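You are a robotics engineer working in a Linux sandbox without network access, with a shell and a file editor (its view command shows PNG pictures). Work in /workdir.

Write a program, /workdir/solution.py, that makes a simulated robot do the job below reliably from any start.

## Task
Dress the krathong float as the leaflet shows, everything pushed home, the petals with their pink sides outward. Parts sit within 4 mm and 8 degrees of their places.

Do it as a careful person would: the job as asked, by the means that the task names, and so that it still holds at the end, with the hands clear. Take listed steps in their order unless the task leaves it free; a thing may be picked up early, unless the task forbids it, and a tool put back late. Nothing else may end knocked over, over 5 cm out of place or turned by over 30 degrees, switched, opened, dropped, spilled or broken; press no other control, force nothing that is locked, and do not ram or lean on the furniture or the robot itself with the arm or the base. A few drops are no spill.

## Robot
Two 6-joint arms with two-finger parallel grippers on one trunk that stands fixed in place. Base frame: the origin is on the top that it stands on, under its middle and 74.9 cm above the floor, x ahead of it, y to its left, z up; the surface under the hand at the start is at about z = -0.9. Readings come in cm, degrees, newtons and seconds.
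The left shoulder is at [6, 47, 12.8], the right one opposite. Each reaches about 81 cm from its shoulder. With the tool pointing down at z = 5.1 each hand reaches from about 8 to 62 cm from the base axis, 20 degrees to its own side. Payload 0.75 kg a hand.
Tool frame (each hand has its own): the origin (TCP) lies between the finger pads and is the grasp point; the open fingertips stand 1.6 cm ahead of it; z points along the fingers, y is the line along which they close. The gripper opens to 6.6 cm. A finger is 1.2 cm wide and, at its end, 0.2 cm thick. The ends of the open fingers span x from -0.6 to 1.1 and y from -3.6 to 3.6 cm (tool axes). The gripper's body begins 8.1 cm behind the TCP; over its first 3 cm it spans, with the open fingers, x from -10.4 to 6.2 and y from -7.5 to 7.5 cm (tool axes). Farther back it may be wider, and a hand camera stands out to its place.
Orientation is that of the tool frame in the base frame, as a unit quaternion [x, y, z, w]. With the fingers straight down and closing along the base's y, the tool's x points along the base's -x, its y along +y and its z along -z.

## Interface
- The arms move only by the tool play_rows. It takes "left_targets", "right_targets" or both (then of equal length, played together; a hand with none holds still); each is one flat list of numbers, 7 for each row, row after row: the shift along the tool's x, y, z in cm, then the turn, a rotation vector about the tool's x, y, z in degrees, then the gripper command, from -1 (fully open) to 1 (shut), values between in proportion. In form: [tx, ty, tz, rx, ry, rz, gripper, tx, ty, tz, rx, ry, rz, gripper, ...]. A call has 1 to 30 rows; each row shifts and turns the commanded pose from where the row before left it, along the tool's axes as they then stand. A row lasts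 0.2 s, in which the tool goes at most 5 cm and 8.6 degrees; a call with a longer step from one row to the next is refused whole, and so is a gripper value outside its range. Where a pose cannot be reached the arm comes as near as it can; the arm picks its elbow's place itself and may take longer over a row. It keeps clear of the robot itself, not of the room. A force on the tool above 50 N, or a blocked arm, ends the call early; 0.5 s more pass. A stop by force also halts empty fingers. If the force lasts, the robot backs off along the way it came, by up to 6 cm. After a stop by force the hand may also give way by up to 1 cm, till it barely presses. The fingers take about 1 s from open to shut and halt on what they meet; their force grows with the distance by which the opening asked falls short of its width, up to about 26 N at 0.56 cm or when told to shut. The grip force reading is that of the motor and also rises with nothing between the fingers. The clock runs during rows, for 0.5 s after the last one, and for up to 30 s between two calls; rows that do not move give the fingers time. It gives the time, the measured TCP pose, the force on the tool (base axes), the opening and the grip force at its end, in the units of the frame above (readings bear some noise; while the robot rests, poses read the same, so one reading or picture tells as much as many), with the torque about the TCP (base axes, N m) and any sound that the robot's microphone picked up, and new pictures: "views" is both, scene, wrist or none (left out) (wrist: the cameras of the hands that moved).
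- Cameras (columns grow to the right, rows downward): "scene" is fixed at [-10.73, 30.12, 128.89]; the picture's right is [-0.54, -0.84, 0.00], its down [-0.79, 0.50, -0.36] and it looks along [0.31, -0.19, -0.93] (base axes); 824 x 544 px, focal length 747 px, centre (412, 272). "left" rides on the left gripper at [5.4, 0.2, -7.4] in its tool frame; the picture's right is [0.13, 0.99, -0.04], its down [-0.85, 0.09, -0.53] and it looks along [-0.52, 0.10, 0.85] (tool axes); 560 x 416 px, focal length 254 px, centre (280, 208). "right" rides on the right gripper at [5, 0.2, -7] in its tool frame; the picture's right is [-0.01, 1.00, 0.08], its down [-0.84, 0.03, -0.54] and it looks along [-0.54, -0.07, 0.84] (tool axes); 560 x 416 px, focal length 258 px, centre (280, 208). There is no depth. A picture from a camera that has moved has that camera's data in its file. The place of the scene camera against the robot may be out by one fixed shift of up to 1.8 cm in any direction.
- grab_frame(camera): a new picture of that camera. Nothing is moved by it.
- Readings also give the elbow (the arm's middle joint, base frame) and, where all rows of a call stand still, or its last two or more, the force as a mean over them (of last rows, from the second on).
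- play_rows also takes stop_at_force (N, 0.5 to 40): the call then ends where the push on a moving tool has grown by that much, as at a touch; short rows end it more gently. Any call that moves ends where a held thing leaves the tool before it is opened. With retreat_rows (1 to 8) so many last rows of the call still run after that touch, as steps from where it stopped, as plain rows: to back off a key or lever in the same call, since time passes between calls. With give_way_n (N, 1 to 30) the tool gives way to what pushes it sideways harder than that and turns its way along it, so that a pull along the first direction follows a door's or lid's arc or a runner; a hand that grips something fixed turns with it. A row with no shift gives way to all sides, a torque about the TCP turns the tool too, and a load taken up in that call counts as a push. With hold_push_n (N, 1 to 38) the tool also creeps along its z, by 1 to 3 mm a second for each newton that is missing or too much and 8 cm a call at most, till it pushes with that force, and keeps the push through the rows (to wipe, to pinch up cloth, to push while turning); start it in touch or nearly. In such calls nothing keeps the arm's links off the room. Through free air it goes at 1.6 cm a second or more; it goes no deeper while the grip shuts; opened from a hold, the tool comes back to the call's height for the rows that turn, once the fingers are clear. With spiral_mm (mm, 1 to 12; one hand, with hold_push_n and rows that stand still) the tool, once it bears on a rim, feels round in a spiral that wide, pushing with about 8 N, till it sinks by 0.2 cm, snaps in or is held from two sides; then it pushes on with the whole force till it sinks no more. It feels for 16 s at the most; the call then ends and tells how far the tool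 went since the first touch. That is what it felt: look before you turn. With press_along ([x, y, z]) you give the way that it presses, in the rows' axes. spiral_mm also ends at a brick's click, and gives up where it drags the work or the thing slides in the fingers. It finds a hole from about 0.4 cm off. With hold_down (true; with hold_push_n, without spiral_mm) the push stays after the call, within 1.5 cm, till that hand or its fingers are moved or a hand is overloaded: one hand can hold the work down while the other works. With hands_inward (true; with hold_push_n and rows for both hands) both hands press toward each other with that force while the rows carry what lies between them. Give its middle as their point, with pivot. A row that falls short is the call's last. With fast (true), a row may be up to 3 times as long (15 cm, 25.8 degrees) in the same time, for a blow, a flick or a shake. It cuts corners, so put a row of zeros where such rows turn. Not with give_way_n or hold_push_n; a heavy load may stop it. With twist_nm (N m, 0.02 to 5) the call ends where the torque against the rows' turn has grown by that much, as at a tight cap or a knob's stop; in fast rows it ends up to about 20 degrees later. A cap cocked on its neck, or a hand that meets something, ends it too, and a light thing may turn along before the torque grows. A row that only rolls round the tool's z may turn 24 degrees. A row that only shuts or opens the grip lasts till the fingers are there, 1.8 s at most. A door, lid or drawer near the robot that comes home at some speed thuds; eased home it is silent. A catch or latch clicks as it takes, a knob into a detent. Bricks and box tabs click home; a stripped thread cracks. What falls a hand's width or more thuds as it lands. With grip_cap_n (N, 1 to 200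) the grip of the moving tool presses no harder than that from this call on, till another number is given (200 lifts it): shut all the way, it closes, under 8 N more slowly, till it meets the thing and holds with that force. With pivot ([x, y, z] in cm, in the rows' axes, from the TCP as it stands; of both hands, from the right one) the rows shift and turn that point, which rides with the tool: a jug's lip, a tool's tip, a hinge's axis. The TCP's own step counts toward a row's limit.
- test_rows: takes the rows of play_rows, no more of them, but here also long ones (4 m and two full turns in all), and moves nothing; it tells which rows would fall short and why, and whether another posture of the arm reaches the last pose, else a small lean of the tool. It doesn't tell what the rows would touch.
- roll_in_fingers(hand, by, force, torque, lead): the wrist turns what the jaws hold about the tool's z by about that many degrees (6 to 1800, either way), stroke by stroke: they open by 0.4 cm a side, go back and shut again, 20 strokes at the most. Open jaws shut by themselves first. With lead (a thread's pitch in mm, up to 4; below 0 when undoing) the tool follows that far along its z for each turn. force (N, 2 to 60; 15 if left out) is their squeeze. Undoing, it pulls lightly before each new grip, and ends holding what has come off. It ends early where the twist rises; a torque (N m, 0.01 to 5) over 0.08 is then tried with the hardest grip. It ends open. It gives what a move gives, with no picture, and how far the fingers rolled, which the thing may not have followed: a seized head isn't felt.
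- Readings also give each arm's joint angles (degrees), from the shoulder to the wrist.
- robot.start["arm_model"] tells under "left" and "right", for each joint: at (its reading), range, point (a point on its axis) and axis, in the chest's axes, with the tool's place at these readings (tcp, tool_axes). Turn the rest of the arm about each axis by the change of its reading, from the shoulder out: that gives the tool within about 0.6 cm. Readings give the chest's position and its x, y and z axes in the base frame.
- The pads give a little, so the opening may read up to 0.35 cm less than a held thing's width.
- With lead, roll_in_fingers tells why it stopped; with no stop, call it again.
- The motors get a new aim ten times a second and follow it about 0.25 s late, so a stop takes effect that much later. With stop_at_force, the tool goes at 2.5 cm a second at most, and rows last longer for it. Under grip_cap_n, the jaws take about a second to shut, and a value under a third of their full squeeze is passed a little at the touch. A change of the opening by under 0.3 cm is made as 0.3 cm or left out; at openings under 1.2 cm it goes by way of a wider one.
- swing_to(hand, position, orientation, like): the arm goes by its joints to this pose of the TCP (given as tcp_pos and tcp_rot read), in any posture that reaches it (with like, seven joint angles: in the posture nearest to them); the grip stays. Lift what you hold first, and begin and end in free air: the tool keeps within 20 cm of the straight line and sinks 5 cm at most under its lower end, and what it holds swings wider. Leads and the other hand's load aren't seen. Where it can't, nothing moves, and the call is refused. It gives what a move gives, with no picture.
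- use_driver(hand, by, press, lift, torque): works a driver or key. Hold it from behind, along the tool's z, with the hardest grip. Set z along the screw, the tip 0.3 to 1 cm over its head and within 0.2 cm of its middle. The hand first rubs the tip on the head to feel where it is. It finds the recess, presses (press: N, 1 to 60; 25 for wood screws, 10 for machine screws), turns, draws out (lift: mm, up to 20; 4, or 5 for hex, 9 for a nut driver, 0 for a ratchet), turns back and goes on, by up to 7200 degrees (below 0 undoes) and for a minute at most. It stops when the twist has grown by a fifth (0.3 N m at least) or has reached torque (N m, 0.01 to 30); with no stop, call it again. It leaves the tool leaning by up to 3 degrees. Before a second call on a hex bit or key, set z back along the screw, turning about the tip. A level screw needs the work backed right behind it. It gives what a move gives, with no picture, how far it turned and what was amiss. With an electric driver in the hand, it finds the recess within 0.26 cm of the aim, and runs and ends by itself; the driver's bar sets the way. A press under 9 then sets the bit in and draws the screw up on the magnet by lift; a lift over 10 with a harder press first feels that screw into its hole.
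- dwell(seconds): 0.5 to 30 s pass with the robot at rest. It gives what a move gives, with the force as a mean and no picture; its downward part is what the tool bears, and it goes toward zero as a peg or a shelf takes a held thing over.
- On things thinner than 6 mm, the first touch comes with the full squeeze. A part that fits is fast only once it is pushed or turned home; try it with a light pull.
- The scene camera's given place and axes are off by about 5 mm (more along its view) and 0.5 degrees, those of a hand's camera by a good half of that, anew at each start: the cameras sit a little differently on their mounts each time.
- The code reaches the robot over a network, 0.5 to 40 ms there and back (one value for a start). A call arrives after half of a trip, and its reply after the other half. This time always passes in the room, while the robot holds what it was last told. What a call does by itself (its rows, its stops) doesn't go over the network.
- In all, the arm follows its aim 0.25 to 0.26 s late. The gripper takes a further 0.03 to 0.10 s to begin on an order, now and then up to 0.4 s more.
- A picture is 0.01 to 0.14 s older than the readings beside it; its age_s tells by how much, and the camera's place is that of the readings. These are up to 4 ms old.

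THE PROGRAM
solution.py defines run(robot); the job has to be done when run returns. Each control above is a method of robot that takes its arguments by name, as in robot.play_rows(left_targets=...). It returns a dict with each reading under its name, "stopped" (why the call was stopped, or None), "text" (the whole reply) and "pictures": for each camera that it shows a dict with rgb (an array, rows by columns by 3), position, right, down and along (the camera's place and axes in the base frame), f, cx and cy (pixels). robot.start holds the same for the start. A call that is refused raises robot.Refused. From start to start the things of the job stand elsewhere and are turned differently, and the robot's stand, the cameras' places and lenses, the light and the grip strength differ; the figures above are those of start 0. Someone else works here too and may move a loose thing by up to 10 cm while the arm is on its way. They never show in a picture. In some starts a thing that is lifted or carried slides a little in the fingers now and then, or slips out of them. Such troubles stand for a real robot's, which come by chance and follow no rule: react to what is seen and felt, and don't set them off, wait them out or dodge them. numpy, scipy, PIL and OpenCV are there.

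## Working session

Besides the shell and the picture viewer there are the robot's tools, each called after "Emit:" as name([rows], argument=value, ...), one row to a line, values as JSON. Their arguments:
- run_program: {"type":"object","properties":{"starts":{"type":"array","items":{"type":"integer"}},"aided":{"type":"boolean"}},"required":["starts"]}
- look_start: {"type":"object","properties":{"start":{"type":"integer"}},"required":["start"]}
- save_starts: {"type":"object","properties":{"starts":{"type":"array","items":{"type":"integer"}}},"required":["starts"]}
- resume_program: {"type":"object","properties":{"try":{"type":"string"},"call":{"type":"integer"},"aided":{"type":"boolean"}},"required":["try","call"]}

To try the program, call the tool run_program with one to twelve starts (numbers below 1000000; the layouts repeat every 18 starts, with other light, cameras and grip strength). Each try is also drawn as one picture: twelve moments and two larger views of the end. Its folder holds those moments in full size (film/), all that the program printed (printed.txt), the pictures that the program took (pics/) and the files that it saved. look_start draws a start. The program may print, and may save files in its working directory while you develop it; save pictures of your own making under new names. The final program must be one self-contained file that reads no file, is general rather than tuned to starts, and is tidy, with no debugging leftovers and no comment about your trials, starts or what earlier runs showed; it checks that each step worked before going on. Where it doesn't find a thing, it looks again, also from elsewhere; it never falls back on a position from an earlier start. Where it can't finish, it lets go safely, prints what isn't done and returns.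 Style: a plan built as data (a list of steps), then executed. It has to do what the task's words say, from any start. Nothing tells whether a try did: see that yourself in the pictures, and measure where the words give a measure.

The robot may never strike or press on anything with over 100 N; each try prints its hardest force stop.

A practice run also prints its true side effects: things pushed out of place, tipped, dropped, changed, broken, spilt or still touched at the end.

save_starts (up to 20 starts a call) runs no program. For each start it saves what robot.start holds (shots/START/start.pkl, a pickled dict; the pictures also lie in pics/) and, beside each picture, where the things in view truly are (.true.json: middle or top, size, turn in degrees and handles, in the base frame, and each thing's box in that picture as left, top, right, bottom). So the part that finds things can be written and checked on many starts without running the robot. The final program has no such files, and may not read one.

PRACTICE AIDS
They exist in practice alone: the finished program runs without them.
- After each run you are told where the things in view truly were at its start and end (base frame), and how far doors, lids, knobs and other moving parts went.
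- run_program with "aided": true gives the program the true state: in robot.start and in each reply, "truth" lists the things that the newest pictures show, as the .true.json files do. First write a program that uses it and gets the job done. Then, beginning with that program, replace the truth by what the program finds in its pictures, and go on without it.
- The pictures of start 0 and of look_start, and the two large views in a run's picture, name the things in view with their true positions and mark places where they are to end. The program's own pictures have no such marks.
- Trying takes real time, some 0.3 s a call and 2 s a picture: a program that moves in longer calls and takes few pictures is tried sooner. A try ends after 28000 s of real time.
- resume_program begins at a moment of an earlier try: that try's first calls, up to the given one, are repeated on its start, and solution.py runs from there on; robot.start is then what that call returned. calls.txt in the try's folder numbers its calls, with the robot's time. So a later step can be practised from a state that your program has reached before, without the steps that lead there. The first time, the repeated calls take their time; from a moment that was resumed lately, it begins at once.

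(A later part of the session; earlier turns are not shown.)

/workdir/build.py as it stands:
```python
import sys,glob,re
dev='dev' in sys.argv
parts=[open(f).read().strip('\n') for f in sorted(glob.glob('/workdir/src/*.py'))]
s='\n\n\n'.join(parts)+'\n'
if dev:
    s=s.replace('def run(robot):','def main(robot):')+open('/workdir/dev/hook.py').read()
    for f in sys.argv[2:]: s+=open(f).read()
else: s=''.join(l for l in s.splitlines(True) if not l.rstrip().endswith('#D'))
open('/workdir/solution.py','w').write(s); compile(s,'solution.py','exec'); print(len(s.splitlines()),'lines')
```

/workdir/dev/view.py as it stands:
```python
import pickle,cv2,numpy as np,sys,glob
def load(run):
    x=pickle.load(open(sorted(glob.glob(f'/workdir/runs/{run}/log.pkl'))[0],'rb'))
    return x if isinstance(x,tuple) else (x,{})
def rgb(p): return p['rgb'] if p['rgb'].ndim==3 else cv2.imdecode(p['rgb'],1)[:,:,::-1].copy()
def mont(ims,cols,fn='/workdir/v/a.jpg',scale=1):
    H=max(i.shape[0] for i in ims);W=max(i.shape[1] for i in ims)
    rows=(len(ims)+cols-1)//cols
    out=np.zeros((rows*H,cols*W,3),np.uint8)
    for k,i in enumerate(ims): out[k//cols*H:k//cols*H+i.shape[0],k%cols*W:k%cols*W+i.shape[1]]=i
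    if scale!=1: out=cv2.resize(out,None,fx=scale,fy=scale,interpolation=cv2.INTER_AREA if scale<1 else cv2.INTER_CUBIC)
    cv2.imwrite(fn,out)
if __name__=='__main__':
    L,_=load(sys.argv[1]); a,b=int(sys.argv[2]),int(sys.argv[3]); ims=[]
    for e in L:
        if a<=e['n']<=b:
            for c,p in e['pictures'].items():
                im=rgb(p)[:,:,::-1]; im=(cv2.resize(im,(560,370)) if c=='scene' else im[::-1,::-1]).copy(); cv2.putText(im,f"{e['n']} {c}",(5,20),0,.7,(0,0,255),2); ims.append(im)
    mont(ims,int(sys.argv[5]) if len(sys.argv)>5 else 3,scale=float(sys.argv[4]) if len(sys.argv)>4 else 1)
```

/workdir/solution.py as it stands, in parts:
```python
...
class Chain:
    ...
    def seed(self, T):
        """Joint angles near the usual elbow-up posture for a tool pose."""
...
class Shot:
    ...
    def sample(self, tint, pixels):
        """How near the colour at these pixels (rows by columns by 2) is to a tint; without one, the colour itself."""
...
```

Emit:
run_program(starts=[740197,306723,880438,428339,943448,819888,878211,774571,421339,39608,554677,920770])

```text
start 740197: the program ran to its end; ended at 1848 s after 1231 calls; force stops 0; side effects: none; picture: runs/040_start740197/film.png
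truly, at the start (base frame, cm): banana trunk float middle [37.0, 0.0, 1.6], turned -85.0 degrees; marigold middle [25.4, -18.5, 2.7], turned -32.0 degrees; marigold middle [25.5, -25.4, 2.7], turned 52.0 degrees; marigold middle [25.5, -32.3, 2.7], turned -103.0 degrees; marigold middle [31.9, -21.6, 2.7], turned -51.0 degrees; marigold middle [32.0, -29.0, 2.7], turned -31.0 degrees; folded leaf petal middle [22.0, 36.0, 5.0], turned -88.0 degrees; folded leaf petal middle [22.4, 25.8, 5.0], turned -88.0 degrees; folded leaf petal middle [29.0, 36.3, 5.0], turned -88.0 degrees; folded leaf petal middle [29.5, 26.1, 5.0], turned -88.0 degrees; folded leaf petal middle [36.0, 36.6, 5.0], turned -88.0 degrees; folded leaf petal middle [36.5, 26.4, 5.0], turned -88.0 degrees; folded leaf petal middle [43.0, 36.9, 5.0], turned -87.0 degrees; folded leaf petal middle [43.5, 26.7, 5.0], turned -88.0 degrees; yellow candle middle [38.8, -25.2, 5.1], turned 127.0 degrees; incense stick middle [45.5, -17.8, 8.1], turned -89.0 degrees
truly, at the end (base frame, cm): banana trunk float middle [36.9, -0.1, 1.6], turned -84.0 degrees; marigold middle [37.9, 4.5, 4.0], turned -71.0 degrees; marigold middle [41.7, 0.3, 4.0], turned 17.0 degrees; marigold middle [32.8, 2.3, 4.0], turned -136.0 degrees; marigold middle [38.8, -4.5, 4.0], turned -3.0 degrees; marigold middle [33.3, -3.3, 4.0], turned -47.0 degrees; folded leaf petal middle [45.2, 0.7, 6.3], turned 96.0 degrees; folded leaf petal middle [32.0, -6.0, 6.3], turned -39.0 degrees; folded leaf petal middle [28.6, -0.9, 6.3], turned -84.0 degrees; folded leaf petal middle [42.8, -5.0, 6.3], turned 51.0 degrees; folded leaf petal middle [41.8, 5.8, 6.3], turned 141.0 degrees; folded leaf petal middle [37.7, -8.4, 6.3],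 turned 5.0 degrees; folded leaf petal middle [36.1, 8.2, 6.3], turned -174.0 degrees; folded leaf petal middle [31.0, 4.7, 6.3], turned -129.0 degrees; yellow candle middle [36.9, -0.1, 6.4], turned -168.0 degrees; incense stick middle [35.8, -2.3, 9.4], turned -63.0 degrees
The krathong is dressed.

start 306723: the program ran to its end; ended at 1655 s after 1131 calls; force stops 0; side effects: none; picture: runs/040_start306723/film.png
truly, at the start (base frame, cm): banana trunk float middle [38.6, -3.0, 1.0], turned -74.0 degrees; marigold middle [27.9, -23.8, 2.2], turned 112.0 degrees; marigold middle [28.5, -31.0, 2.2], turned 39.0 degrees; marigold middle [29.2, -38.2, 2.2], turned 9.0 degrees; marigold middle [34.9, -26.5, 2.2], turned 85.0 degrees; marigold middle [35.6, -34.2, 2.2], turned 71.0 degrees; folded leaf petal middle [20.7, 32.0, 4.5], turned -89.0 degrees; folded leaf petal middle [20.9, 21.5, 4.5], turned -89.0 degrees; folded leaf petal middle [28.0, 32.1, 4.5], turned -89.0 degrees; folded leaf petal middle [28.2, 21.6, 4.5], turned -89.0 degrees; folded leaf petal middle [35.3, 32.3, 4.5], turned -89.0 degrees; folded leaf petal middle [35.5, 21.7, 4.5], turned -89.0 degrees; folded leaf petal middle [42.6, 32.4, 4.5], turned -89.0 degrees; folded leaf petal middle [42.7, 21.8, 4.5], turned -89.0 degrees; yellow candle middle [42.4, -29.7, 4.7], turned -80.0 degrees; incense stick middle [48.7, -21.3, 7.7], turned -85.0 degrees
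truly, at the end (base frame, cm): banana trunk float middle [38.5, -3.1, 1.0], turned -74.0 degrees; marigold middle [33.8, -1.4, 3.5], turned 164.0 degrees; marigold middle [35.4, -7.1, 3.5], turned 118.0 degrees; marigold middle [41.3, -7.2, 3.5], turned 30.0 degrees; marigold middle [38.6, 1.9, 3.5], turned 145.0 degrees; marigold middle [43.3, -1.7, 3.5], turned 138.0 degrees; folded leaf petal middle [42.4, 4.0, 5.8], turned 151.0 degrees; folded leaf petal middle [31.4, 0.7, 5.8], turned -119.0 degrees; folded leaf petal middle [34.7, -10.2, 5.8], turned -29.0 degrees; folded leaf petal middle [46.7, -0.8, 5.8], turned 106.0 degrees; folded leaf petal middle [45.6, -6.9, 5.8], turned 61.0 degrees; folded leaf petal middle [30.3, -5.5, 5.8], turned -74.0 degrees; folded leaf petal middle [36.2, 5.1, 5.8], turned -164.0 degrees; folded leaf petal middle [40.8, -11.3, 5.8], turned 16.0 degrees; yellow candle middle [38.5, -3.1, 6.0], turned -29.0 degrees; incense stick middle [38.1, -5.0, 9.1], turned -45.0 degrees
The krathong is dressed.

start 880438: the program ran to its end; ended at 1632 s after 1137 calls; force stops 0; side effects: none; picture: runs/040_start880438/film.png
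truly, at the start (base frame, cm): banana trunk float middle [38.8, -3.1, 1.2], turned -86.0 degrees; marigold middle [28.0, -24.7, 2.4], turned -99.0 degrees; marigold middle [28.6, -31.9, 2.4], turned 160.0 degrees; marigold middle [29.3, -39.1, 2.4], turned -95.0 degrees; marigold middle [35.0, -27.5, 2.4], turned -160.0 degrees; marigold middle [35.7, -35.1, 2.4], turned 58.0 degrees; folded leaf petal middle [23.0, 32.0, 4.7], turned -86.0 degrees; folded leaf petal middle [23.7, 21.5, 4.7], turned -86.0 degrees; folded leaf petal middle [30.3, 32.4, 4.7], turned -86.0 degrees; folded leaf petal middle [30.9, 21.9, 4.7], turned -86.0 degrees; folded leaf petal middle [37.5, 32.9, 4.7], turned -86.0 degrees; folded leaf petal middle [38.2, 22.4, 4.7], turned -86.0 degrees; folded leaf petal middle [44.8, 33.4, 4.7], turned -86.0 degrees; folded leaf petal middle [45.5, 22.9, 4.7], turned -86.0 degrees; yellow candle middle [42.5, -30.6, 4.9], turned -174.0 degrees; incense stick middle [48.7, -22.1, 7.9], turned -85.0 degrees
truly, at the end (base frame, cm): banana trunk float middle [38.4, -2.7, 1.2], turned -87.0 degrees; marigold middle [39.7, 2.0, 3.7], turned -50.0 degrees; marigold middle [40.1, -7.4, 3.7], turned -150.0 degrees; marigold middle [34.5, -5.9, 3.7], turned -20.0 degrees; marigold middle [34.2, 0.0, 3.7], turned -116.0 degrees; marigold middle [43.3, -2.5, 3.7], turned 123.0 degrees; folded leaf petal middle [43.7, 3.2, 6.1], turned 138.0 degrees; folded leaf petal middle [38.8, -11.4, 6.1], turned 3.0 degrees; folded leaf petal middle [32.5, 2.6, 6.1], turned -131.0 degrees; folded leaf petal middle [44.2, -8.1, 6.0], turned 47.0 degrees; folded leaf petal middle [47.0, -2.3, 6.0], turned 93.0 degrees; folded leaf petal middle [29.7, -3.1,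 6.1], turned -86.0 degrees; folded leaf petal middle [37.9, 5.9, 6.0], turned -177.0 degrees; folded leaf petal middle [33.0, -8.6, 6.0], turned -42.0 degrees; yellow candle middle [38.4, -2.7, 6.2], turned -143.0 degrees; incense stick middle [37.4, -4.5, 9.3], turned -62.0 degrees
The krathong is dressed.

start 428339: the program ran to its end; ended at 1769 s after 1205 calls; force stops 0; side effects: none; picture: runs/040_start428339/film.png
truly, at the start (base frame, cm): banana trunk float middle [35.4, -6.6, 1.1], turned -97.0 degrees; marigold middle [22.8, -24.0, 2.4], turned 67.0 degrees; marigold middle [22.2, -31.3, 2.4], turned -26.0 degrees; marigold middle [21.6, -38.6, 2.4], turned -93.0 degrees; marigold middle [29.3, -27.9, 2.4], turned -177.0 degrees; marigold middle [28.6, -35.7, 2.4], turned -140.0 degrees; folded leaf petal middle [24.9, 29.9, 4.7], turned -91.0 degrees; folded leaf petal middle [24.7, 19.2, 4.7], turned -91.0 degrees; folded leaf petal middle [32.3, 29.8, 4.7], turned -91.0 degrees; folded leaf petal middle [32.1, 19.1, 4.7], turned -91.0 degrees; folded leaf petal middle [39.7, 29.7, 4.7], turned -91.0 degrees; folded leaf petal middle [39.5, 19.0, 4.7], turned -91.0 degrees; folded leaf petal middle [47.1, 29.6, 4.7], turned -91.0 degrees; folded leaf petal middle [46.9, 18.9, 4.7], turned -91.0 degrees; yellow candle middle [36.2, -32.4, 4.9], turned 169.0 degrees; incense stick middle [44.4, -25.4, 8.0], turned -95.0 degrees
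truly, at the end (base frame, cm): banana trunk float middle [35.3, -6.8, 1.1], turned -99.0 degrees; marigold middle [40.2, -7.5, 3.7], turned 60.0 degrees; marigold middle [30.8, -9.1, 3.7], turned -35.0 degrees; marigold middle [36.1, -11.7, 3.7], turned 166.0 degrees; marigold middle [31.7, -3.2, 3.7], turned -137.0 degrees; marigold middle [37.5, -2.3, 3.7], turned -73.0 degrees; folded leaf petal middle [30.5, -0.2, 6.1], turned -144.0 degrees; folded leaf petal middle [40.1, -13.3, 6.1], turned 38.0 degrees; folded leaf petal middle [41.8, -2.0, 6.1], turned 126.0 degrees; folded leaf petal middle [26.6, -5.5, 6.1], turned -97.0 degrees; folded leaf petal middle [36.5, 1.9, 6.1], turned 171.0 degrees; folded leaf petal middle [34.0, -15.4, 6.1], turned -9.0 degrees; folded leaf petal middle [43.9, -8.1, 6.1], turned 81.0 degrees; folded leaf petal middle [28.7, -11.5, 6.1], turned -54.0 degrees; yellow candle middle [35.3, -6.8, 6.2], turned -166.0 degrees; incense stick middle [34.1, -8.3, 9.4], turned -69.0 degrees
The krathong is dressed.

start 943448: the program ran to its end; ended at 1593 s after 1051 calls; force stops 0; side effects: none; picture: runs/040_start943448/film.png
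truly, at the start (base frame, cm): banana trunk float middle [34.7, 1.8, 1.7], turned -84.0 degrees; marigold middle [24.3, -19.4, 2.9], turned -131.0 degrees; marigold middle [24.9, -26.6, 2.9], turned 107.0 degrees; marigold middle [25.4, -33.7, 2.9], turned 40.0 degrees; marigold middle [31.3, -22.3, 2.9], turned -114.0 degrees; marigold middle [31.8, -29.9, 2.9], turned -110.0 degrees; folded leaf petal middle [17.1, 34.2, 5.2], turned -84.0 degrees; folded leaf petal middle [18.3, 23.7, 5.2], turned -84.0 degrees; folded leaf petal middle [24.3, 35.0, 5.2], turned -84.0 degrees; folded leaf petal middle [25.5, 24.5, 5.2], turned -84.0 degrees; folded leaf petal middle [31.6, 35.8, 5.2], turned -84.0 degrees; folded leaf petal middle [32.7, 25.4, 5.2], turned -84.0 degrees; folded leaf petal middle [38.8, 36.6, 5.2], turned -83.0 degrees; folded leaf petal middle [39.9, 26.2, 5.2], turned -84.0 degrees; yellow candle middle [38.7, -25.5, 5.4], turned 5.0 degrees; incense stick middle [45.0, -17.3, 8.4], turned -86.0 degrees
truly, at the end (base frame, cm): banana trunk float middle [34.8, 2.0, 1.7], turned -86.0 degrees; marigold middle [30.6, 4.6, 4.2], turned 180.0 degrees; marigold middle [36.7, -2.6, 4.2], turned 156.0 degrees; marigold middle [39.7, 2.3, 4.2], turned 20.0 degrees; marigold middle [36.0, 6.8, 4.2], turned -59.0 degrees; marigold middle [31.0, -1.2, 4.2], turned -42.0 degrees; folded leaf petal middle [34.2, 10.6, 6.5], turned -176.0 degrees; folded leaf petal middle [28.8, 7.1, 6.6], turned -130.0 degrees; folded leaf petal middle [43.4, 2.6, 6.6], turned 94.0 degrees; folded leaf petal middle [35.5, -6.6, 6.6], turned 4.0 degrees; folded leaf petal middle [29.7, -4.0, 6.6], turned -41.0 degrees; folded leaf petal middle [26.2, 1.3, 6.6], turned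 -86.0 degrees; folded leaf petal middle [40.0, 8.0, 6.6], turned 139.0 degrees; folded leaf petal middle [40.8, -3.2, 6.6], turned 49.0 degrees; yellow candle middle [34.8, 1.9, 6.7], turned 31.0 degrees; incense stick middle [33.7, -0.2, 9.8], turned -63.0 degrees
The krathong is dressed.

start 819888: the program ran to its end; ended at 1683 s after 1182 calls; force stops 0; side effects: none; picture: runs/040_start819888/film.png
truly, at the start (base frame, cm): banana trunk float middle [39.2, -3.1, 1.6], turned -88.0 degrees; marigold middle [28.7, -27.2, 2.9], turned -121.0 degrees; marigold middle [30.0, -34.5, 2.9], turned 77.0 degrees; marigold middle [31.3, -41.7, 2.9], turned -32.0 degrees; marigold middle [36.1, -29.4, 2.9], turned -33.0 degrees; marigold middle [37.5, -37.1, 2.9], turned 38.0 degrees; folded leaf petal middle [20.0, 31.6, 5.3], turned -85.0 degrees; folded leaf petal middle [21.1, 20.9, 5.3], turned -85.0 degrees; folded leaf petal middle [27.5, 32.3, 5.3], turned -85.0 degrees; folded leaf petal middle [28.5, 21.5, 5.3], turned -85.0 degrees; folded leaf petal middle [34.9, 33.0, 5.3], turned -85.0 degrees; folded leaf petal middle [35.9, 22.2, 5.3], turned -85.0 degrees; folded leaf petal middle [42.4, 33.7, 5.3], turned -85.0 degrees; folded leaf petal middle [43.4, 22.9, 5.3], turned -85.0 degrees; yellow candle middle [44.0, -31.9, 5.4], turned -128.0 degrees; incense stick middle [49.8, -22.8, 8.6], turned -80.0 degrees
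truly, at the end (base frame, cm): banana trunk float middle [39.0, -3.0, 1.6], turned -88.0 degrees; marigold middle [40.4, 1.9, 4.3], turned -71.0 degrees; marigold middle [44.0, -2.9, 4.3], turned 139.0 degrees; marigold middle [40.7, -7.8, 4.3], turned 42.0 degrees; marigold middle [34.7, -0.2, 4.3], turned 15.0 degrees; marigold middle [35.0, -6.2, 4.3], turned 116.0 degrees; folded leaf petal middle [47.8, -2.7, 6.6], turned 92.0 degrees; folded leaf petal middle [45.0, -8.6, 6.6], turned 47.0 degrees; folded leaf petal middle [33.0, 2.5, 6.6], turned -133.0 degrees; folded leaf petal middle [39.3, -11.8, 6.6], turned 2.0 degrees; folded leaf petal middle [44.6, 3.0, 6.6], turned 136.0 degrees; folded leaf petal middle [30.2, -3.4, 6.6], turned -88.0 degrees; folded leaf petal middle [38.6, 5.8, 6.6], turned -177.0 degrees; folded leaf petal middle [33.4, -9.0, 6.6], turned -43.0 degrees; yellow candle middle [39.0, -3.0, 6.8], turned -97.0 degrees; incense stick middle [37.8, -5.1, 10.0], turned -60.0 degrees
The krathong is dressed.

start 878211: the program ran to its end; ended at 1643 s after 1107 calls; force stops 0; side effects: none; picture: runs/040_start878211/film.png
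truly, at the start (base frame, cm): banana trunk float middle [36.7, -2.7, 1.8], turned -94.0 degrees; marigold middle [24.2, -22.5, 3.0], turned 151.0 degrees; marigold middle [23.9, -29.4, 3.0], turned 170.0 degrees; marigold middle [23.7, -36.4, 3.0], turned 142.0 degrees; marigold middle [30.5, -26.0, 3.0], turned -121.0 degrees; marigold middle [30.3, -33.4, 3.0], turned 104.0 degrees; folded leaf petal middle [25.3, 32.6, 5.2], turned -92.0 degrees; folded leaf petal middle [25.0, 22.5, 5.2], turned -92.0 degrees; folded leaf petal middle [32.4, 32.4, 5.2], turned -92.0 degrees; folded leaf petal middle [32.0, 22.2, 5.2], turned -92.0 degrees; folded leaf petal middle [39.4, 32.2, 5.2], turned -92.0 degrees; folded leaf petal middle [39.1, 22.0, 5.2], turned -92.0 degrees; folded leaf petal middle [46.4, 31.9, 5.2], turned -92.0 degrees; folded leaf petal middle [46.1, 21.7, 5.2], turned -92.0 degrees; yellow candle middle [37.4, -29.9, 5.4], turned -64.0 degrees; incense stick middle [44.7, -22.5, 8.3], turned -92.0 degrees
truly, at the end (base frame, cm): banana trunk float middle [36.6, -2.6, 1.8], turned -95.0 degrees; marigold middle [38.4, 1.8, 4.3], turned 114.0 degrees; marigold middle [32.4, -5.1, 4.3], turned 141.0 degrees; marigold middle [41.3, -3.0, 4.3], turned 117.0 degrees; marigold middle [37.7, -7.3, 4.3], turned -73.0 degrees; marigold middle [32.9, 0.5, 4.3], turned 154.0 degrees; folded leaf petal middle [42.4, 2.4, 6.5], turned 130.0 degrees; folded leaf petal middle [41.5, -8.5, 6.5], turned 40.0 degrees; folded leaf petal middle [28.2, -2.0, 6.5], turned -96.0 degrees; folded leaf petal middle [35.9, -10.9, 6.5], turned -5.0 degrees; folded leaf petal middle [37.2, 5.7, 6.5], turned 175.0 degrees; folded leaf petal middle [31.6, 3.2, 6.5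], turned -140.0 degrees; folded leaf petal middle [44.8, -3.3, 6.5], turned 85.0 degrees; folded leaf petal middle [30.7, -7.6, 6.5], turned -50.0 degrees; yellow candle middle [36.5, -2.6, 6.7], turned -13.0 degrees; incense stick middle [35.4, -4.2, 9.6], turned -75.0 degrees
The krathong is dressed.

start 774571: the program ran to its end; ended at 1597 s after 1097 calls; force stops 0; side effects: none; picture: runs/040_start774571/film.png
truly, at the start (base frame, cm): banana trunk float middle [39.8, -2.3, 1.3], turned -88.0 degrees; marigold middle [28.2, -23.3, 2.5], turned -176.0 degrees; marigold middle [28.7, -30.3, 2.5], turned 28.0 degrees; marigold middle [29.2, -37.3, 2.5], turned -177.0 degrees; marigold middle [34.9, -26.1, 2.5], turned 103.0 degrees; marigold middle [35.5, -33.5, 2.5], turned 131.0 degrees; folded leaf petal middle [21.7, 33.2, 4.7], turned -89.0 degrees; folded leaf petal middle [22.0, 22.9, 4.7], turned -89.0 degrees; folded leaf petal middle [28.8, 33.3, 4.7], turned -89.0 degrees; folded leaf petal middle [29.1, 23.1, 4.7], turned -89.0 degrees; folded leaf petal middle [35.9, 33.5, 4.7], turned -89.0 degrees; folded leaf petal middle [36.2, 23.2, 4.7], turned -89.0 degrees; folded leaf petal middle [43.0, 33.7, 4.7], turned -88.0 degrees; folded leaf petal middle [43.3, 23.4, 4.7], turned -89.0 degrees; incense stick middle [48.5, -21.5, 7.9], turned -86.0 degrees; incense stick middle [49.0, -28.9, 7.9], turned -86.0 degrees
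truly, at the end (base frame, cm): banana trunk float middle [40.1, -2.3, 1.3], turned -89.0 degrees; marigold middle [36.2, -5.1, 3.8], turned 153.0 degrees; marigold middle [41.5, 2.4, 3.8], turned 8.0 degrees; marigold middle [44.9, -2.2, 3.8], turned -177.0 degrees; marigold middle [36.1, 0.6, 3.8], turned 142.0 degrees; marigold middle [41.7, -6.9, 3.8], turned 120.0 degrees; folded leaf petal middle [45.5, 3.3, 6.0], turned 136.0 degrees; folded leaf petal middle [34.7, -7.8, 6.1], turned -44.0 degrees; folded leaf petal middle [31.7, -2.4, 6.1], turned -87.0 degrees; folded leaf petal middle [45.7, -7.7, 6.1], turned 46.0 degrees; folded leaf petal middle [39.9, 6.2, 6.1], turned -179.0 degrees; folded leaf petal middle [40.2, -10.6, 6.1], turned 1.0 degrees; folded leaf petal middle [48.5, -2.1, 6.1], turned 91.0 degrees; folded leaf petal middle [34.6, 3.2, 6.1], turned -134.0 degrees; yellow candle middle [40.1, -2.3, 6.2], turned -106.0 degrees; incense stick middle [39.2, -4.2, 9.2], turned -65.0 degrees
The krathong is dressed.

start 421339: the program ran to its end; ended at 1758 s after 1224 calls; force stops 0; side effects: none; picture: runs/040_start421339/film.png
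truly, at the start (base frame, cm): banana trunk float middle [39.8, -2.3, 1.3], turned -88.0 degrees; marigold middle [28.2, -23.3, 2.5], turned -176.0 degrees; marigold middle [28.7, -30.3, 2.5], turned 28.0 degrees; marigold middle [29.2, -37.3, 2.5], turned -177.0 degrees; marigold middle [34.9, -26.1, 2.5], turned 103.0 degrees; marigold middle [35.5, -33.5, 2.5], turned 131.0 degrees; folded leaf petal middle [21.7, 33.2, 4.7], turned -89.0 degrees; folded leaf petal middle [22.0, 22.9, 4.7], turned -89.0 degrees; folded leaf petal middle [28.8, 33.3, 4.7], turned -89.0 degrees; folded leaf petal middle [29.1, 23.1, 4.7], turned -89.0 degrees; folded leaf petal middle [35.9, 33.5, 4.7], turned -89.0 degrees; folded leaf petal middle [36.2, 23.2, 4.7], turned -89.0 degrees; folded leaf petal middle [43.0, 33.7, 4.7], turned -88.0 degrees; folded leaf petal middle [43.3, 23.4, 4.7], turned -89.0 degrees; yellow candle middle [42.2, -29.3, 4.9], turned -155.0 degrees; incense stick middle [48.7, -21.3, 7.9], turned -86.0 degrees
truly, at the end (base frame, cm): banana trunk float middle [39.6, -2.2, 1.3], turned -90.0 degrees; marigold middle [35.7, -5.0, 3.8], turned 151.0 degrees; marigold middle [35.7, 0.6, 3.8], turned -10.0 degrees; marigold middle [44.5, -2.1, 3.8], turned -175.0 degrees; marigold middle [41.2, -6.7, 3.8], turned 152.0 degrees; marigold middle [41.1, 2.4, 3.8], turned 120.0 degrees; folded leaf petal middle [45.1, 3.4, 6.1], turned 135.0 degrees; folded leaf petal middle [34.2, -7.7, 6.1], turned -45.0 degrees; folded leaf petal middle [31.3, -2.2, 6.1], turned -89.0 degrees; folded leaf petal middle [45.1, -7.6, 6.1], turned 45.0 degrees; folded leaf petal middle [39.6, 6.2, 6.1], turned 180.0 degrees; folded leaf petal middle [39.7, -10.5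, 6.1], turned 0.0 degrees; folded leaf petal middle [48.0, -2.1, 6.1], turned 90.0 degrees; folded leaf petal middle [34.1, 3.3, 6.1], turned -135.0 degrees; yellow candle middle [39.6, -2.2, 6.2], turned -106.0 degrees; incense stick middle [38.8, -4.1, 9.2], turned -63.0 degrees
The krathong is dressed.

start 39608: the program ran to its end; ended at 1642 s after 1116 calls; force stops 0; side effects: none; picture: runs/040_start39608/film.png
truly, at the start (base frame, cm): banana trunk float middle [38.8, -2.1, 1.8], turned -90.0 degrees; marigold middle [29.9, -25.3, 2.9], turned 177.0 degrees; marigold middle [31.4, -32.1, 2.9], turned 151.0 degrees; marigold middle [32.9, -38.9, 2.9], turned -46.0 degrees; marigold middle [36.9, -27.0, 2.9], turned -119.0 degrees; marigold middle [38.5, -34.3, 2.9], turned -56.0 degrees; folded leaf petal middle [18.5, 28.3, 5.2], turned -76.0 degrees; folded leaf petal middle [21.0, 18.4, 5.2], turned -76.0 degrees; folded leaf petal middle [25.4, 30.0, 5.2], turned -76.0 degrees; folded leaf petal middle [27.9, 20.1, 5.2], turned -76.0 degrees; folded leaf petal middle [32.3, 31.7, 5.2], turned -76.0 degrees; folded leaf petal middle [34.8, 21.8, 5.2], turned -76.0 degrees; folded leaf petal middle [39.2, 33.4, 5.2], turned -76.0 degrees; folded leaf petal middle [41.6, 23.5, 5.2], turned -76.0 degrees; yellow candle middle [44.6, -29.2, 5.4], turned 165.0 degrees; incense stick middle [49.7, -20.3, 8.3], turned -78.0 degrees
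truly, at the end (base frame, cm): banana trunk float middle [38.6, -1.9, 1.8], turned -91.0 degrees; marigold middle [40.1, 2.7, 4.2], turned 149.0 degrees; marigold middle [43.4, -2.0, 4.2], turned 139.0 degrees; marigold middle [34.7, 1.0, 4.2], turned -65.0 degrees; marigold middle [34.6, -4.7, 4.2], turned -56.0 degrees; marigold middle [40.0, -6.5, 4.2], turned -69.0 degrees; folded leaf petal middle [33.1, 3.7, 6.5], turned -136.0 degrees; folded leaf petal middle [44.0, -7.5, 6.5], turned 44.0 degrees; folded leaf petal middle [46.8, -2.0, 6.5], turned 90.0 degrees; folded leaf petal middle [38.5, -10.2, 6.5], turned -2.0 degrees; folded leaf petal middle [44.2, 3.5, 6.5], turned 134.0 degrees; folded leaf petal middle [30.2, -1.8, 6.5], turned -90.0 degrees; folded leaf petal middle [38.6, 6.4, 6.5], turned 179.0 degrees; folded leaf petal middle [33.0, -7.3, 6.5], turned -45.0 degrees; yellow candle middle [38.6, -1.9, 6.7], turned -168.0 degrees; incense stick middle [37.2, -3.9, 9.6], turned -60.0 degrees
The krathong is dressed.

start 554677: the program ran to its end; ended at 1634 s after 1123 calls; force stops 0; side effects: none; picture: runs/040_start554677/film.png
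truly, at the start (base frame, cm): banana trunk float middle [36.4, -2.1, 1.6], turned -90.0 degrees; marigold middle [24.2, -22.3, 2.8], turned 28.0 degrees; marigold middle [24.5, -29.6, 2.8], turned -129.0 degrees; marigold middle [24.8, -36.8, 2.8], turned 86.0 degrees; marigold middle [31.1, -25.4, 2.8], turned -118.0 degrees; marigold middle [31.5, -33.1, 2.8], turned -150.0 degrees; folded leaf petal middle [20.2, 36.0, 5.2], turned -97.0 degrees; folded leaf petal middle [19.0, 25.4, 5.2], turned -97.0 degrees; folded leaf petal middle [27.5, 35.2, 5.2], turned -97.0 degrees; folded leaf petal middle [26.3, 24.6, 5.2], turned -97.0 degrees; folded leaf petal middle [34.9, 34.3, 5.2], turned -97.0 degrees; folded leaf petal middle [33.6, 23.7, 5.2], turned -97.0 degrees; folded leaf petal middle [42.2, 33.5, 5.2], turned -96.0 degrees; folded leaf petal middle [41.0, 22.9, 5.2], turned -97.0 degrees; yellow candle middle [38.6, -28.9, 5.3], turned 81.0 degrees; incense stick middle [45.6, -20.9, 8.5], turned -87.0 degrees
truly, at the end (base frame, cm): banana trunk float middle [36.4, -2.1, 1.6], turned -91.0 degrees; marigold middle [32.4, 1.0, 4.2], turned 55.0 degrees; marigold middle [32.2, -5.0, 4.2], turned -158.0 degrees; marigold middle [41.5, -2.3, 4.2], turned 47.0 degrees; marigold middle [38.1, 2.7, 4.2], turned -61.0 degrees; marigold middle [37.9, -6.9, 4.2], turned -174.0 degrees; folded leaf petal middle [42.2, 3.4, 6.5], turned 134.0 degrees; folded leaf petal middle [36.5, 6.6, 6.5], turned 178.0 degrees; folded leaf petal middle [30.6, -7.7, 6.5], turned -46.0 degrees; folded leaf petal middle [30.8, 3.7, 6.5], turned -136.0 degrees; folded leaf petal middle [45.2, -2.3, 6.5], turned 89.0 degrees; folded leaf petal middle [36.2, -10.9, 6.5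], turned -1.0 degrees; folded leaf petal middle [42.0, -8.0, 6.5], turned 44.0 degrees; folded leaf petal middle [27.7, -2.0, 6.5], turned -91.0 degrees; yellow candle middle [36.4, -2.1, 6.7], turned 133.0 degrees; incense stick middle [35.0, -4.0, 9.8], turned -68.0 degrees
The krathong is dressed.

start 920770: the program ran to its end; ended at 1783 s after 1191 calls; force stops 0; side effects: none; picture: runs/040_start920770/film.png
truly, at the start (base frame, cm): banana trunk float middle [40.6, -1.5, 1.9], turned -98.0 degrees; marigold middle [24.8, -18.8, 3.2], turned -109.0 degrees; marigold middle [24.2, -26.1, 3.2], turned 22.0 degrees; marigold middle [23.6, -33.4, 3.2], turned -153.0 degrees; marigold middle [31.3, -22.8, 3.2], turned -82.0 degrees; marigold middle [30.7, -30.6, 3.2], turned 134.0 degrees; folded leaf petal middle [27.5, 36.3, 5.5], turned -94.0 degrees; folded leaf petal middle [26.7, 25.6, 5.5], turned -94.0 degrees; folded leaf petal middle [34.9, 35.8, 5.5], turned -94.0 degrees; folded leaf petal middle [34.1, 25.1, 5.5], turned -94.0 degrees; folded leaf petal middle [42.3, 35.3, 5.5], turned -94.0 degrees; folded leaf petal middle [41.5, 24.6, 5.5], turned -94.0 degrees; folded leaf petal middle [49.7, 34.8, 5.5], turned -94.0 degrees; folded leaf petal middle [48.9, 24.0, 5.5], turned -94.0 degrees; yellow candle middle [38.3, -27.3, 5.7], turned 106.0 degrees; incense stick middle [46.1, -20.2, 8.8], turned -95.0 degrees
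truly, at the end (base frame, cm): banana trunk float middle [40.1, -1.4, 1.9], turned -98.0 degrees; marigold middle [36.4, 2.1, 4.5], turned -159.0 degrees; marigold middle [45.1, -2.1, 4.5], turned -25.0 degrees; marigold middle [35.6, -3.8, 4.5], turned 160.0 degrees; marigold middle [42.3, 3.1, 4.5], turned -23.0 degrees; marigold middle [41.0, -6.5, 4.5], turned -177.0 degrees; folded leaf petal middle [46.6, 3.5, 6.9], turned 127.0 degrees; folded leaf petal middle [39.0, -10.1, 6.9], turned -9.0 degrees; folded leaf petal middle [33.7, -6.3, 6.9], turned -53.0 degrees; folded leaf petal middle [35.3, 5.0, 6.9], turned -142.0 degrees; folded leaf petal middle [45.0, -7.9, 6.9], turned 37.0 degrees; folded leaf petal middle [31.5, -0.2, 6.9], turned -98.0 degrees; folded leaf petal middle [41.3, 7.2, 6.9], turned 171.0 degrees; folded leaf petal middle [48.8, -2.6, 6.9], turned 82.0 degrees; yellow candle middle [40.1, -1.4, 7.1], turned 133.0 degrees; incense stick middle [39.0, -3.0, 10.2], turned -80.0 degrees
The krathong is dressed.
```

```bash
cd /workdir; cp -r src old/src040; grep -E "TROUBLE|ROCK|MISS|STOP|NOTE|draw_float|press_home" runs/040_*/trace.txt | cut -c10-170 | sed 's/.trace.txt:/ /'; python dev/ends.py 040; cat dev/ends.py; ls runs/040_start39608/pics | tail -5; ls runs/040_start39608/pics | wc -l; tail -4 runs/040_start39608/calls.txt; df -h /workdir | tail -1
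```

```text
start39608 788 1236 MISS petal 4 0 0.04
start39608 962 1466 MISS incense 15 0 -0.09
start39608 1004 1509 MISS incense 15 1 -0.1
start421339 1010 1501 MISS incense 14 0 -0.04
start421339 1054 1550 MISS incense 14 1 -0.06
start428339 1113 1648 MISS incense 15 0 -0.01
start554677 785 1186 MISS petal 6 0 -0.02
start554677 991 1461 MISS incense 14 0 -0.06
start740197 887 1404 MISS petal 2 0 -0.1
start740197 980 1520 MISS petal 1 0 -0.1
start819888 415 675 MISS petal 5 0 -0.26
start819888 899 1328 MISS petal 4 0 -0.2
start943448 542 879 MISS petal 2 0 -0.08
"""last two pictures of each try of a batch"""
import sys,glob,cv2,os; sys.path.insert(0,'/workdir/dev')
from view import mont
ims=[]
for d in sorted(glob.glob(f'/workdir/runs/{sys.argv[1]}_start*')):
    fs=sorted(glob.glob(d+'/pics/*.png'),key=lambda f:int(os.path.basename(f).split('_')[0]))[-2:]
    for f in fs:
        im=cv2.imread(f)[::-1,::-1][140:410,165:395].copy(); cv2.putText(im,d.split('start')[-1],(3,14),0,.5,(0,0,255),2); ims.append(im)
mont(ims,6)
978_right.png
986_right.json
986_right.png
991_right.json
991_right.png
352
1113 1633.2 s play_rows
1114 1637.1 s play_rows
1115 1638.0 s play_rows
1116 1642.5 s play_rows
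/dev/vda        252G   22G   60G  27% /
```

View /workdir/v/a.jpg

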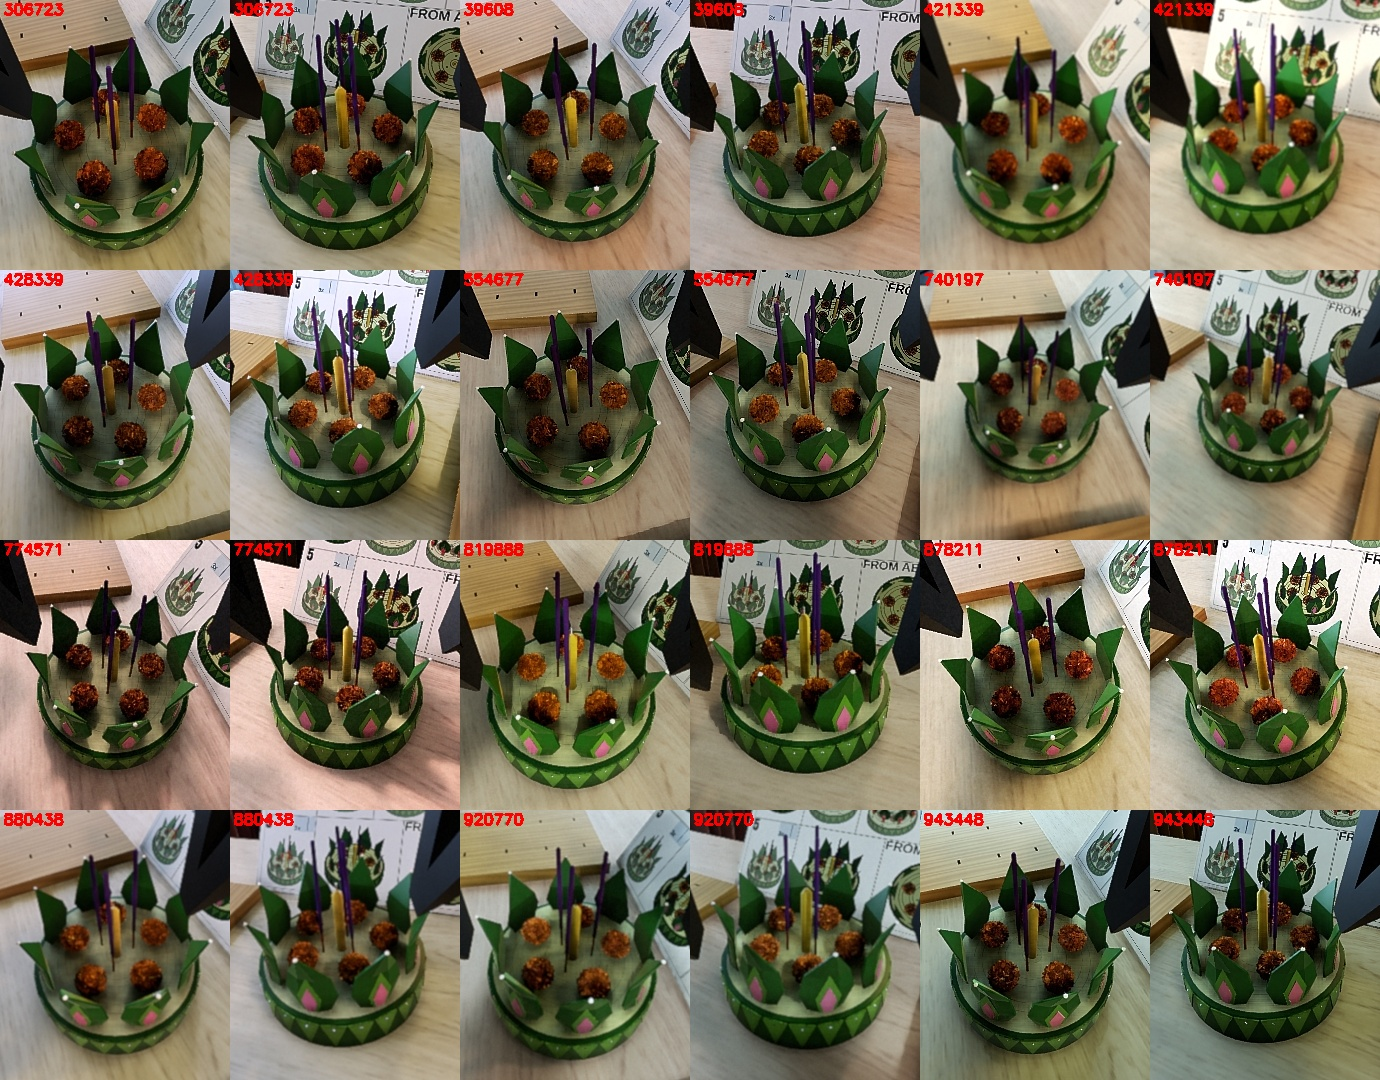

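```bash
cd /workdir && python build.py && awk 'length>120' solution.py; python - <<'E'
import ast,re,collections,random
s=open('/workdir/solution.py').read(); t=ast.parse(s)
words=collections.Counter(re.findall(r'\w+',s))
print('once only:',sorted({n.name for n in ast.walk(t) if isinstance(n,(ast.FunctionDef,ast.ClassDef)) and words[n.name]<2}))
names=[n for n in ast.walk(t) if isinstance(n,ast.Name)]
print('never read:',{n.id for n in names if isinstance(n.ctx,ast.Store)}-{n.id for n in names if isinstance(n.ctx,ast.Load)})
at=[n for n in ast.walk(t) if isinstance(n,ast.Attribute)]
print('attrs never read:',{n.attr for n in at if isinstance(n.ctx,ast.Store)}-{n.attr for n in at if isinstance(n.ctx,ast.Load)})
for f in ast.walk(t):
    if isinstance(f,ast.FunctionDef):
        N=[n for n in ast.walk(f) if isinstance(n,ast.Name)]
        u=({n.id for n in N if isinstance(n.ctx,ast.Store)}|{a.arg for a in f.args.args})-{n.id for n in N if isinstance(n.ctx,ast.Load)}-{'_','self'}
        if u: print('unused in',f.name,u)
import builtins
defined={n.id for n in names if isinstance(n.ctx,ast.Store)}|{n.name for n in ast.walk(t) if isinstance(n,(ast.FunctionDef,ast.ClassDef,ast.ExceptHandler))}|{n.arg for n in ast.walk(t) if isinstance(n,ast.arg)}|{(a.asname or a.name) for n in ast.walk(t) if isinstance(n,(ast.Import,ast.ImportFrom)) for a in n.names}|set(dir(builtins))
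print('undefined:',{n.id for n in names}-defined)
random.seed(2027); L=random.sample(range(18),18)
print([18*random.randrange(300,55000)+l for l in L])
E
grep -n -i -E "#D|trace|open\(|pickle|truth|trial|debug|print\(" solution.py; grep -n -E "^\s*#|  # " solution.py | cut -c1-170 | awk '{$1=$1};1' | sed 's/.*# /# /' 
```

```text
1890 lines
once only: []
never read: {'BURDEN', '_', 'USUAL', 'DRAG', 'CATCH', 'proud', 'args', 'OPEN'}
attrs never read: set()
undefined: set()
[361839, 84308, 305858, 891666, 981064, 776705, 306276, 507091, 602241, 274943, 190035, 871351, 403636, 413695, 264302, 474924, 540790, 455345]
1879:            print("The krathong is dressed.")
1888:            print("Could not %s: %s." % (step.action.replace("_", " "), trouble))
1890:    print("Not done, since %s. The float lacks: %s." % (troubles[-1][1], ", ".join(lacking) or "nothing"))
# in the tool frame
# the middle of the pads, in the tool frame
# the fingertips, in the tool frame
# ---------------------------------------------------------------- poses
# ---------------------------------------------------------------- kinematics
# ---------------------------------------------------------------- shapes
# Each colour as the logs of red and of blue over green, overdrawn so that paler views still lean to it.
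# The hand in its tool frame: a finger with its pad on y = 0, then rail, motor, two cameras and wrist.
# The trunk, the arms' bases, and the unseen room outside them.
# ---------------------------------------------------------------- the kit
# The kit's shapes at full size; its true size is measured on the float.
# A part's frame starts at its tip, with z along it and x toward a petal's pink side.
# Thickness between the pads, how far off one picture may put the tip, and the heights that show the colour.
# In N: the grip, a push that means a touch, and the hardest push inside a hole.
# Where the pads go (x and z), the tilt of the faces there, and the fingers' leans with their drawbacks.
# the leaf flexes there, and the pads can lock it bent
# its fringe gives way
# ---------------------------------------------------------------- cameras
# ---------------------------------------------------------------- arms
# the upward force in N that the joints' friction feigns while the tool comes down
# a pull in N that neither friction nor a part's weight explains
# joint minus aim, without friction
# what it holds, and that part's pose in the tool frame
# the slope of the picture's upper edge
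# ---------------------------------------------------------------- outlines
# ---------------------------------------------------------------- the float's holes
# How far each joint's zero, seat and tilt, then the camera's seat, tilt and focal length may be off.
# blur keeps the sum of this
# of a pixel in a hole
# glare eats into a spot
# spots of print come in crowds
# ---------------------------------------------------------------- what is where
# the float's hole in which it sits
# whether it has been seen to sit too high there
# beside and beyond the float, the room counts as filled till it has been seen
# ---------------------------------------------------------------- finding things
# how far off a hand's camera still makes out a part
# how finely the bench is searched
# glare bleaches the wood
# ---------------------------------------------------------------- planning
# how far over a hole a part waits, and how far behind a grip the hand looks at it
# how far from its shoulder a wrist may be and still steer a part into a hole
# a tip that has sunk so deep no longer rests on the float
# a method of Job
# in the part's frame
# the room that other parts leave the hand
# the parts that hide its foot from the hand's camera
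# the chance of a hit, by shift and error
# ---------------------------------------------------------------- the job
# Views as turn from the arm's own heading, lean and roll in degrees, and distance.
# Small moves that may bring a hidden hole into view, as rise, shift and tilt in degrees; the smallest come first.
# where the left hand waits, with its heading in degrees
# how far a part may sit off, along and round the tool's axes
# the tool poses of grasps that went wrong
# pictures in which a part was not as expected
# the other hand's picture of the held part, with the holding tool's pose then
# ------------------------------------------------------------ getting about
# ------------------------------------------------------------ getting to know the room
# an arm that is folded far back reads less truly
# ------------------------------------------------------------ handling parts
# a slip that shows twice running is only a doubtful fit
# the last two come from fits that break down
```

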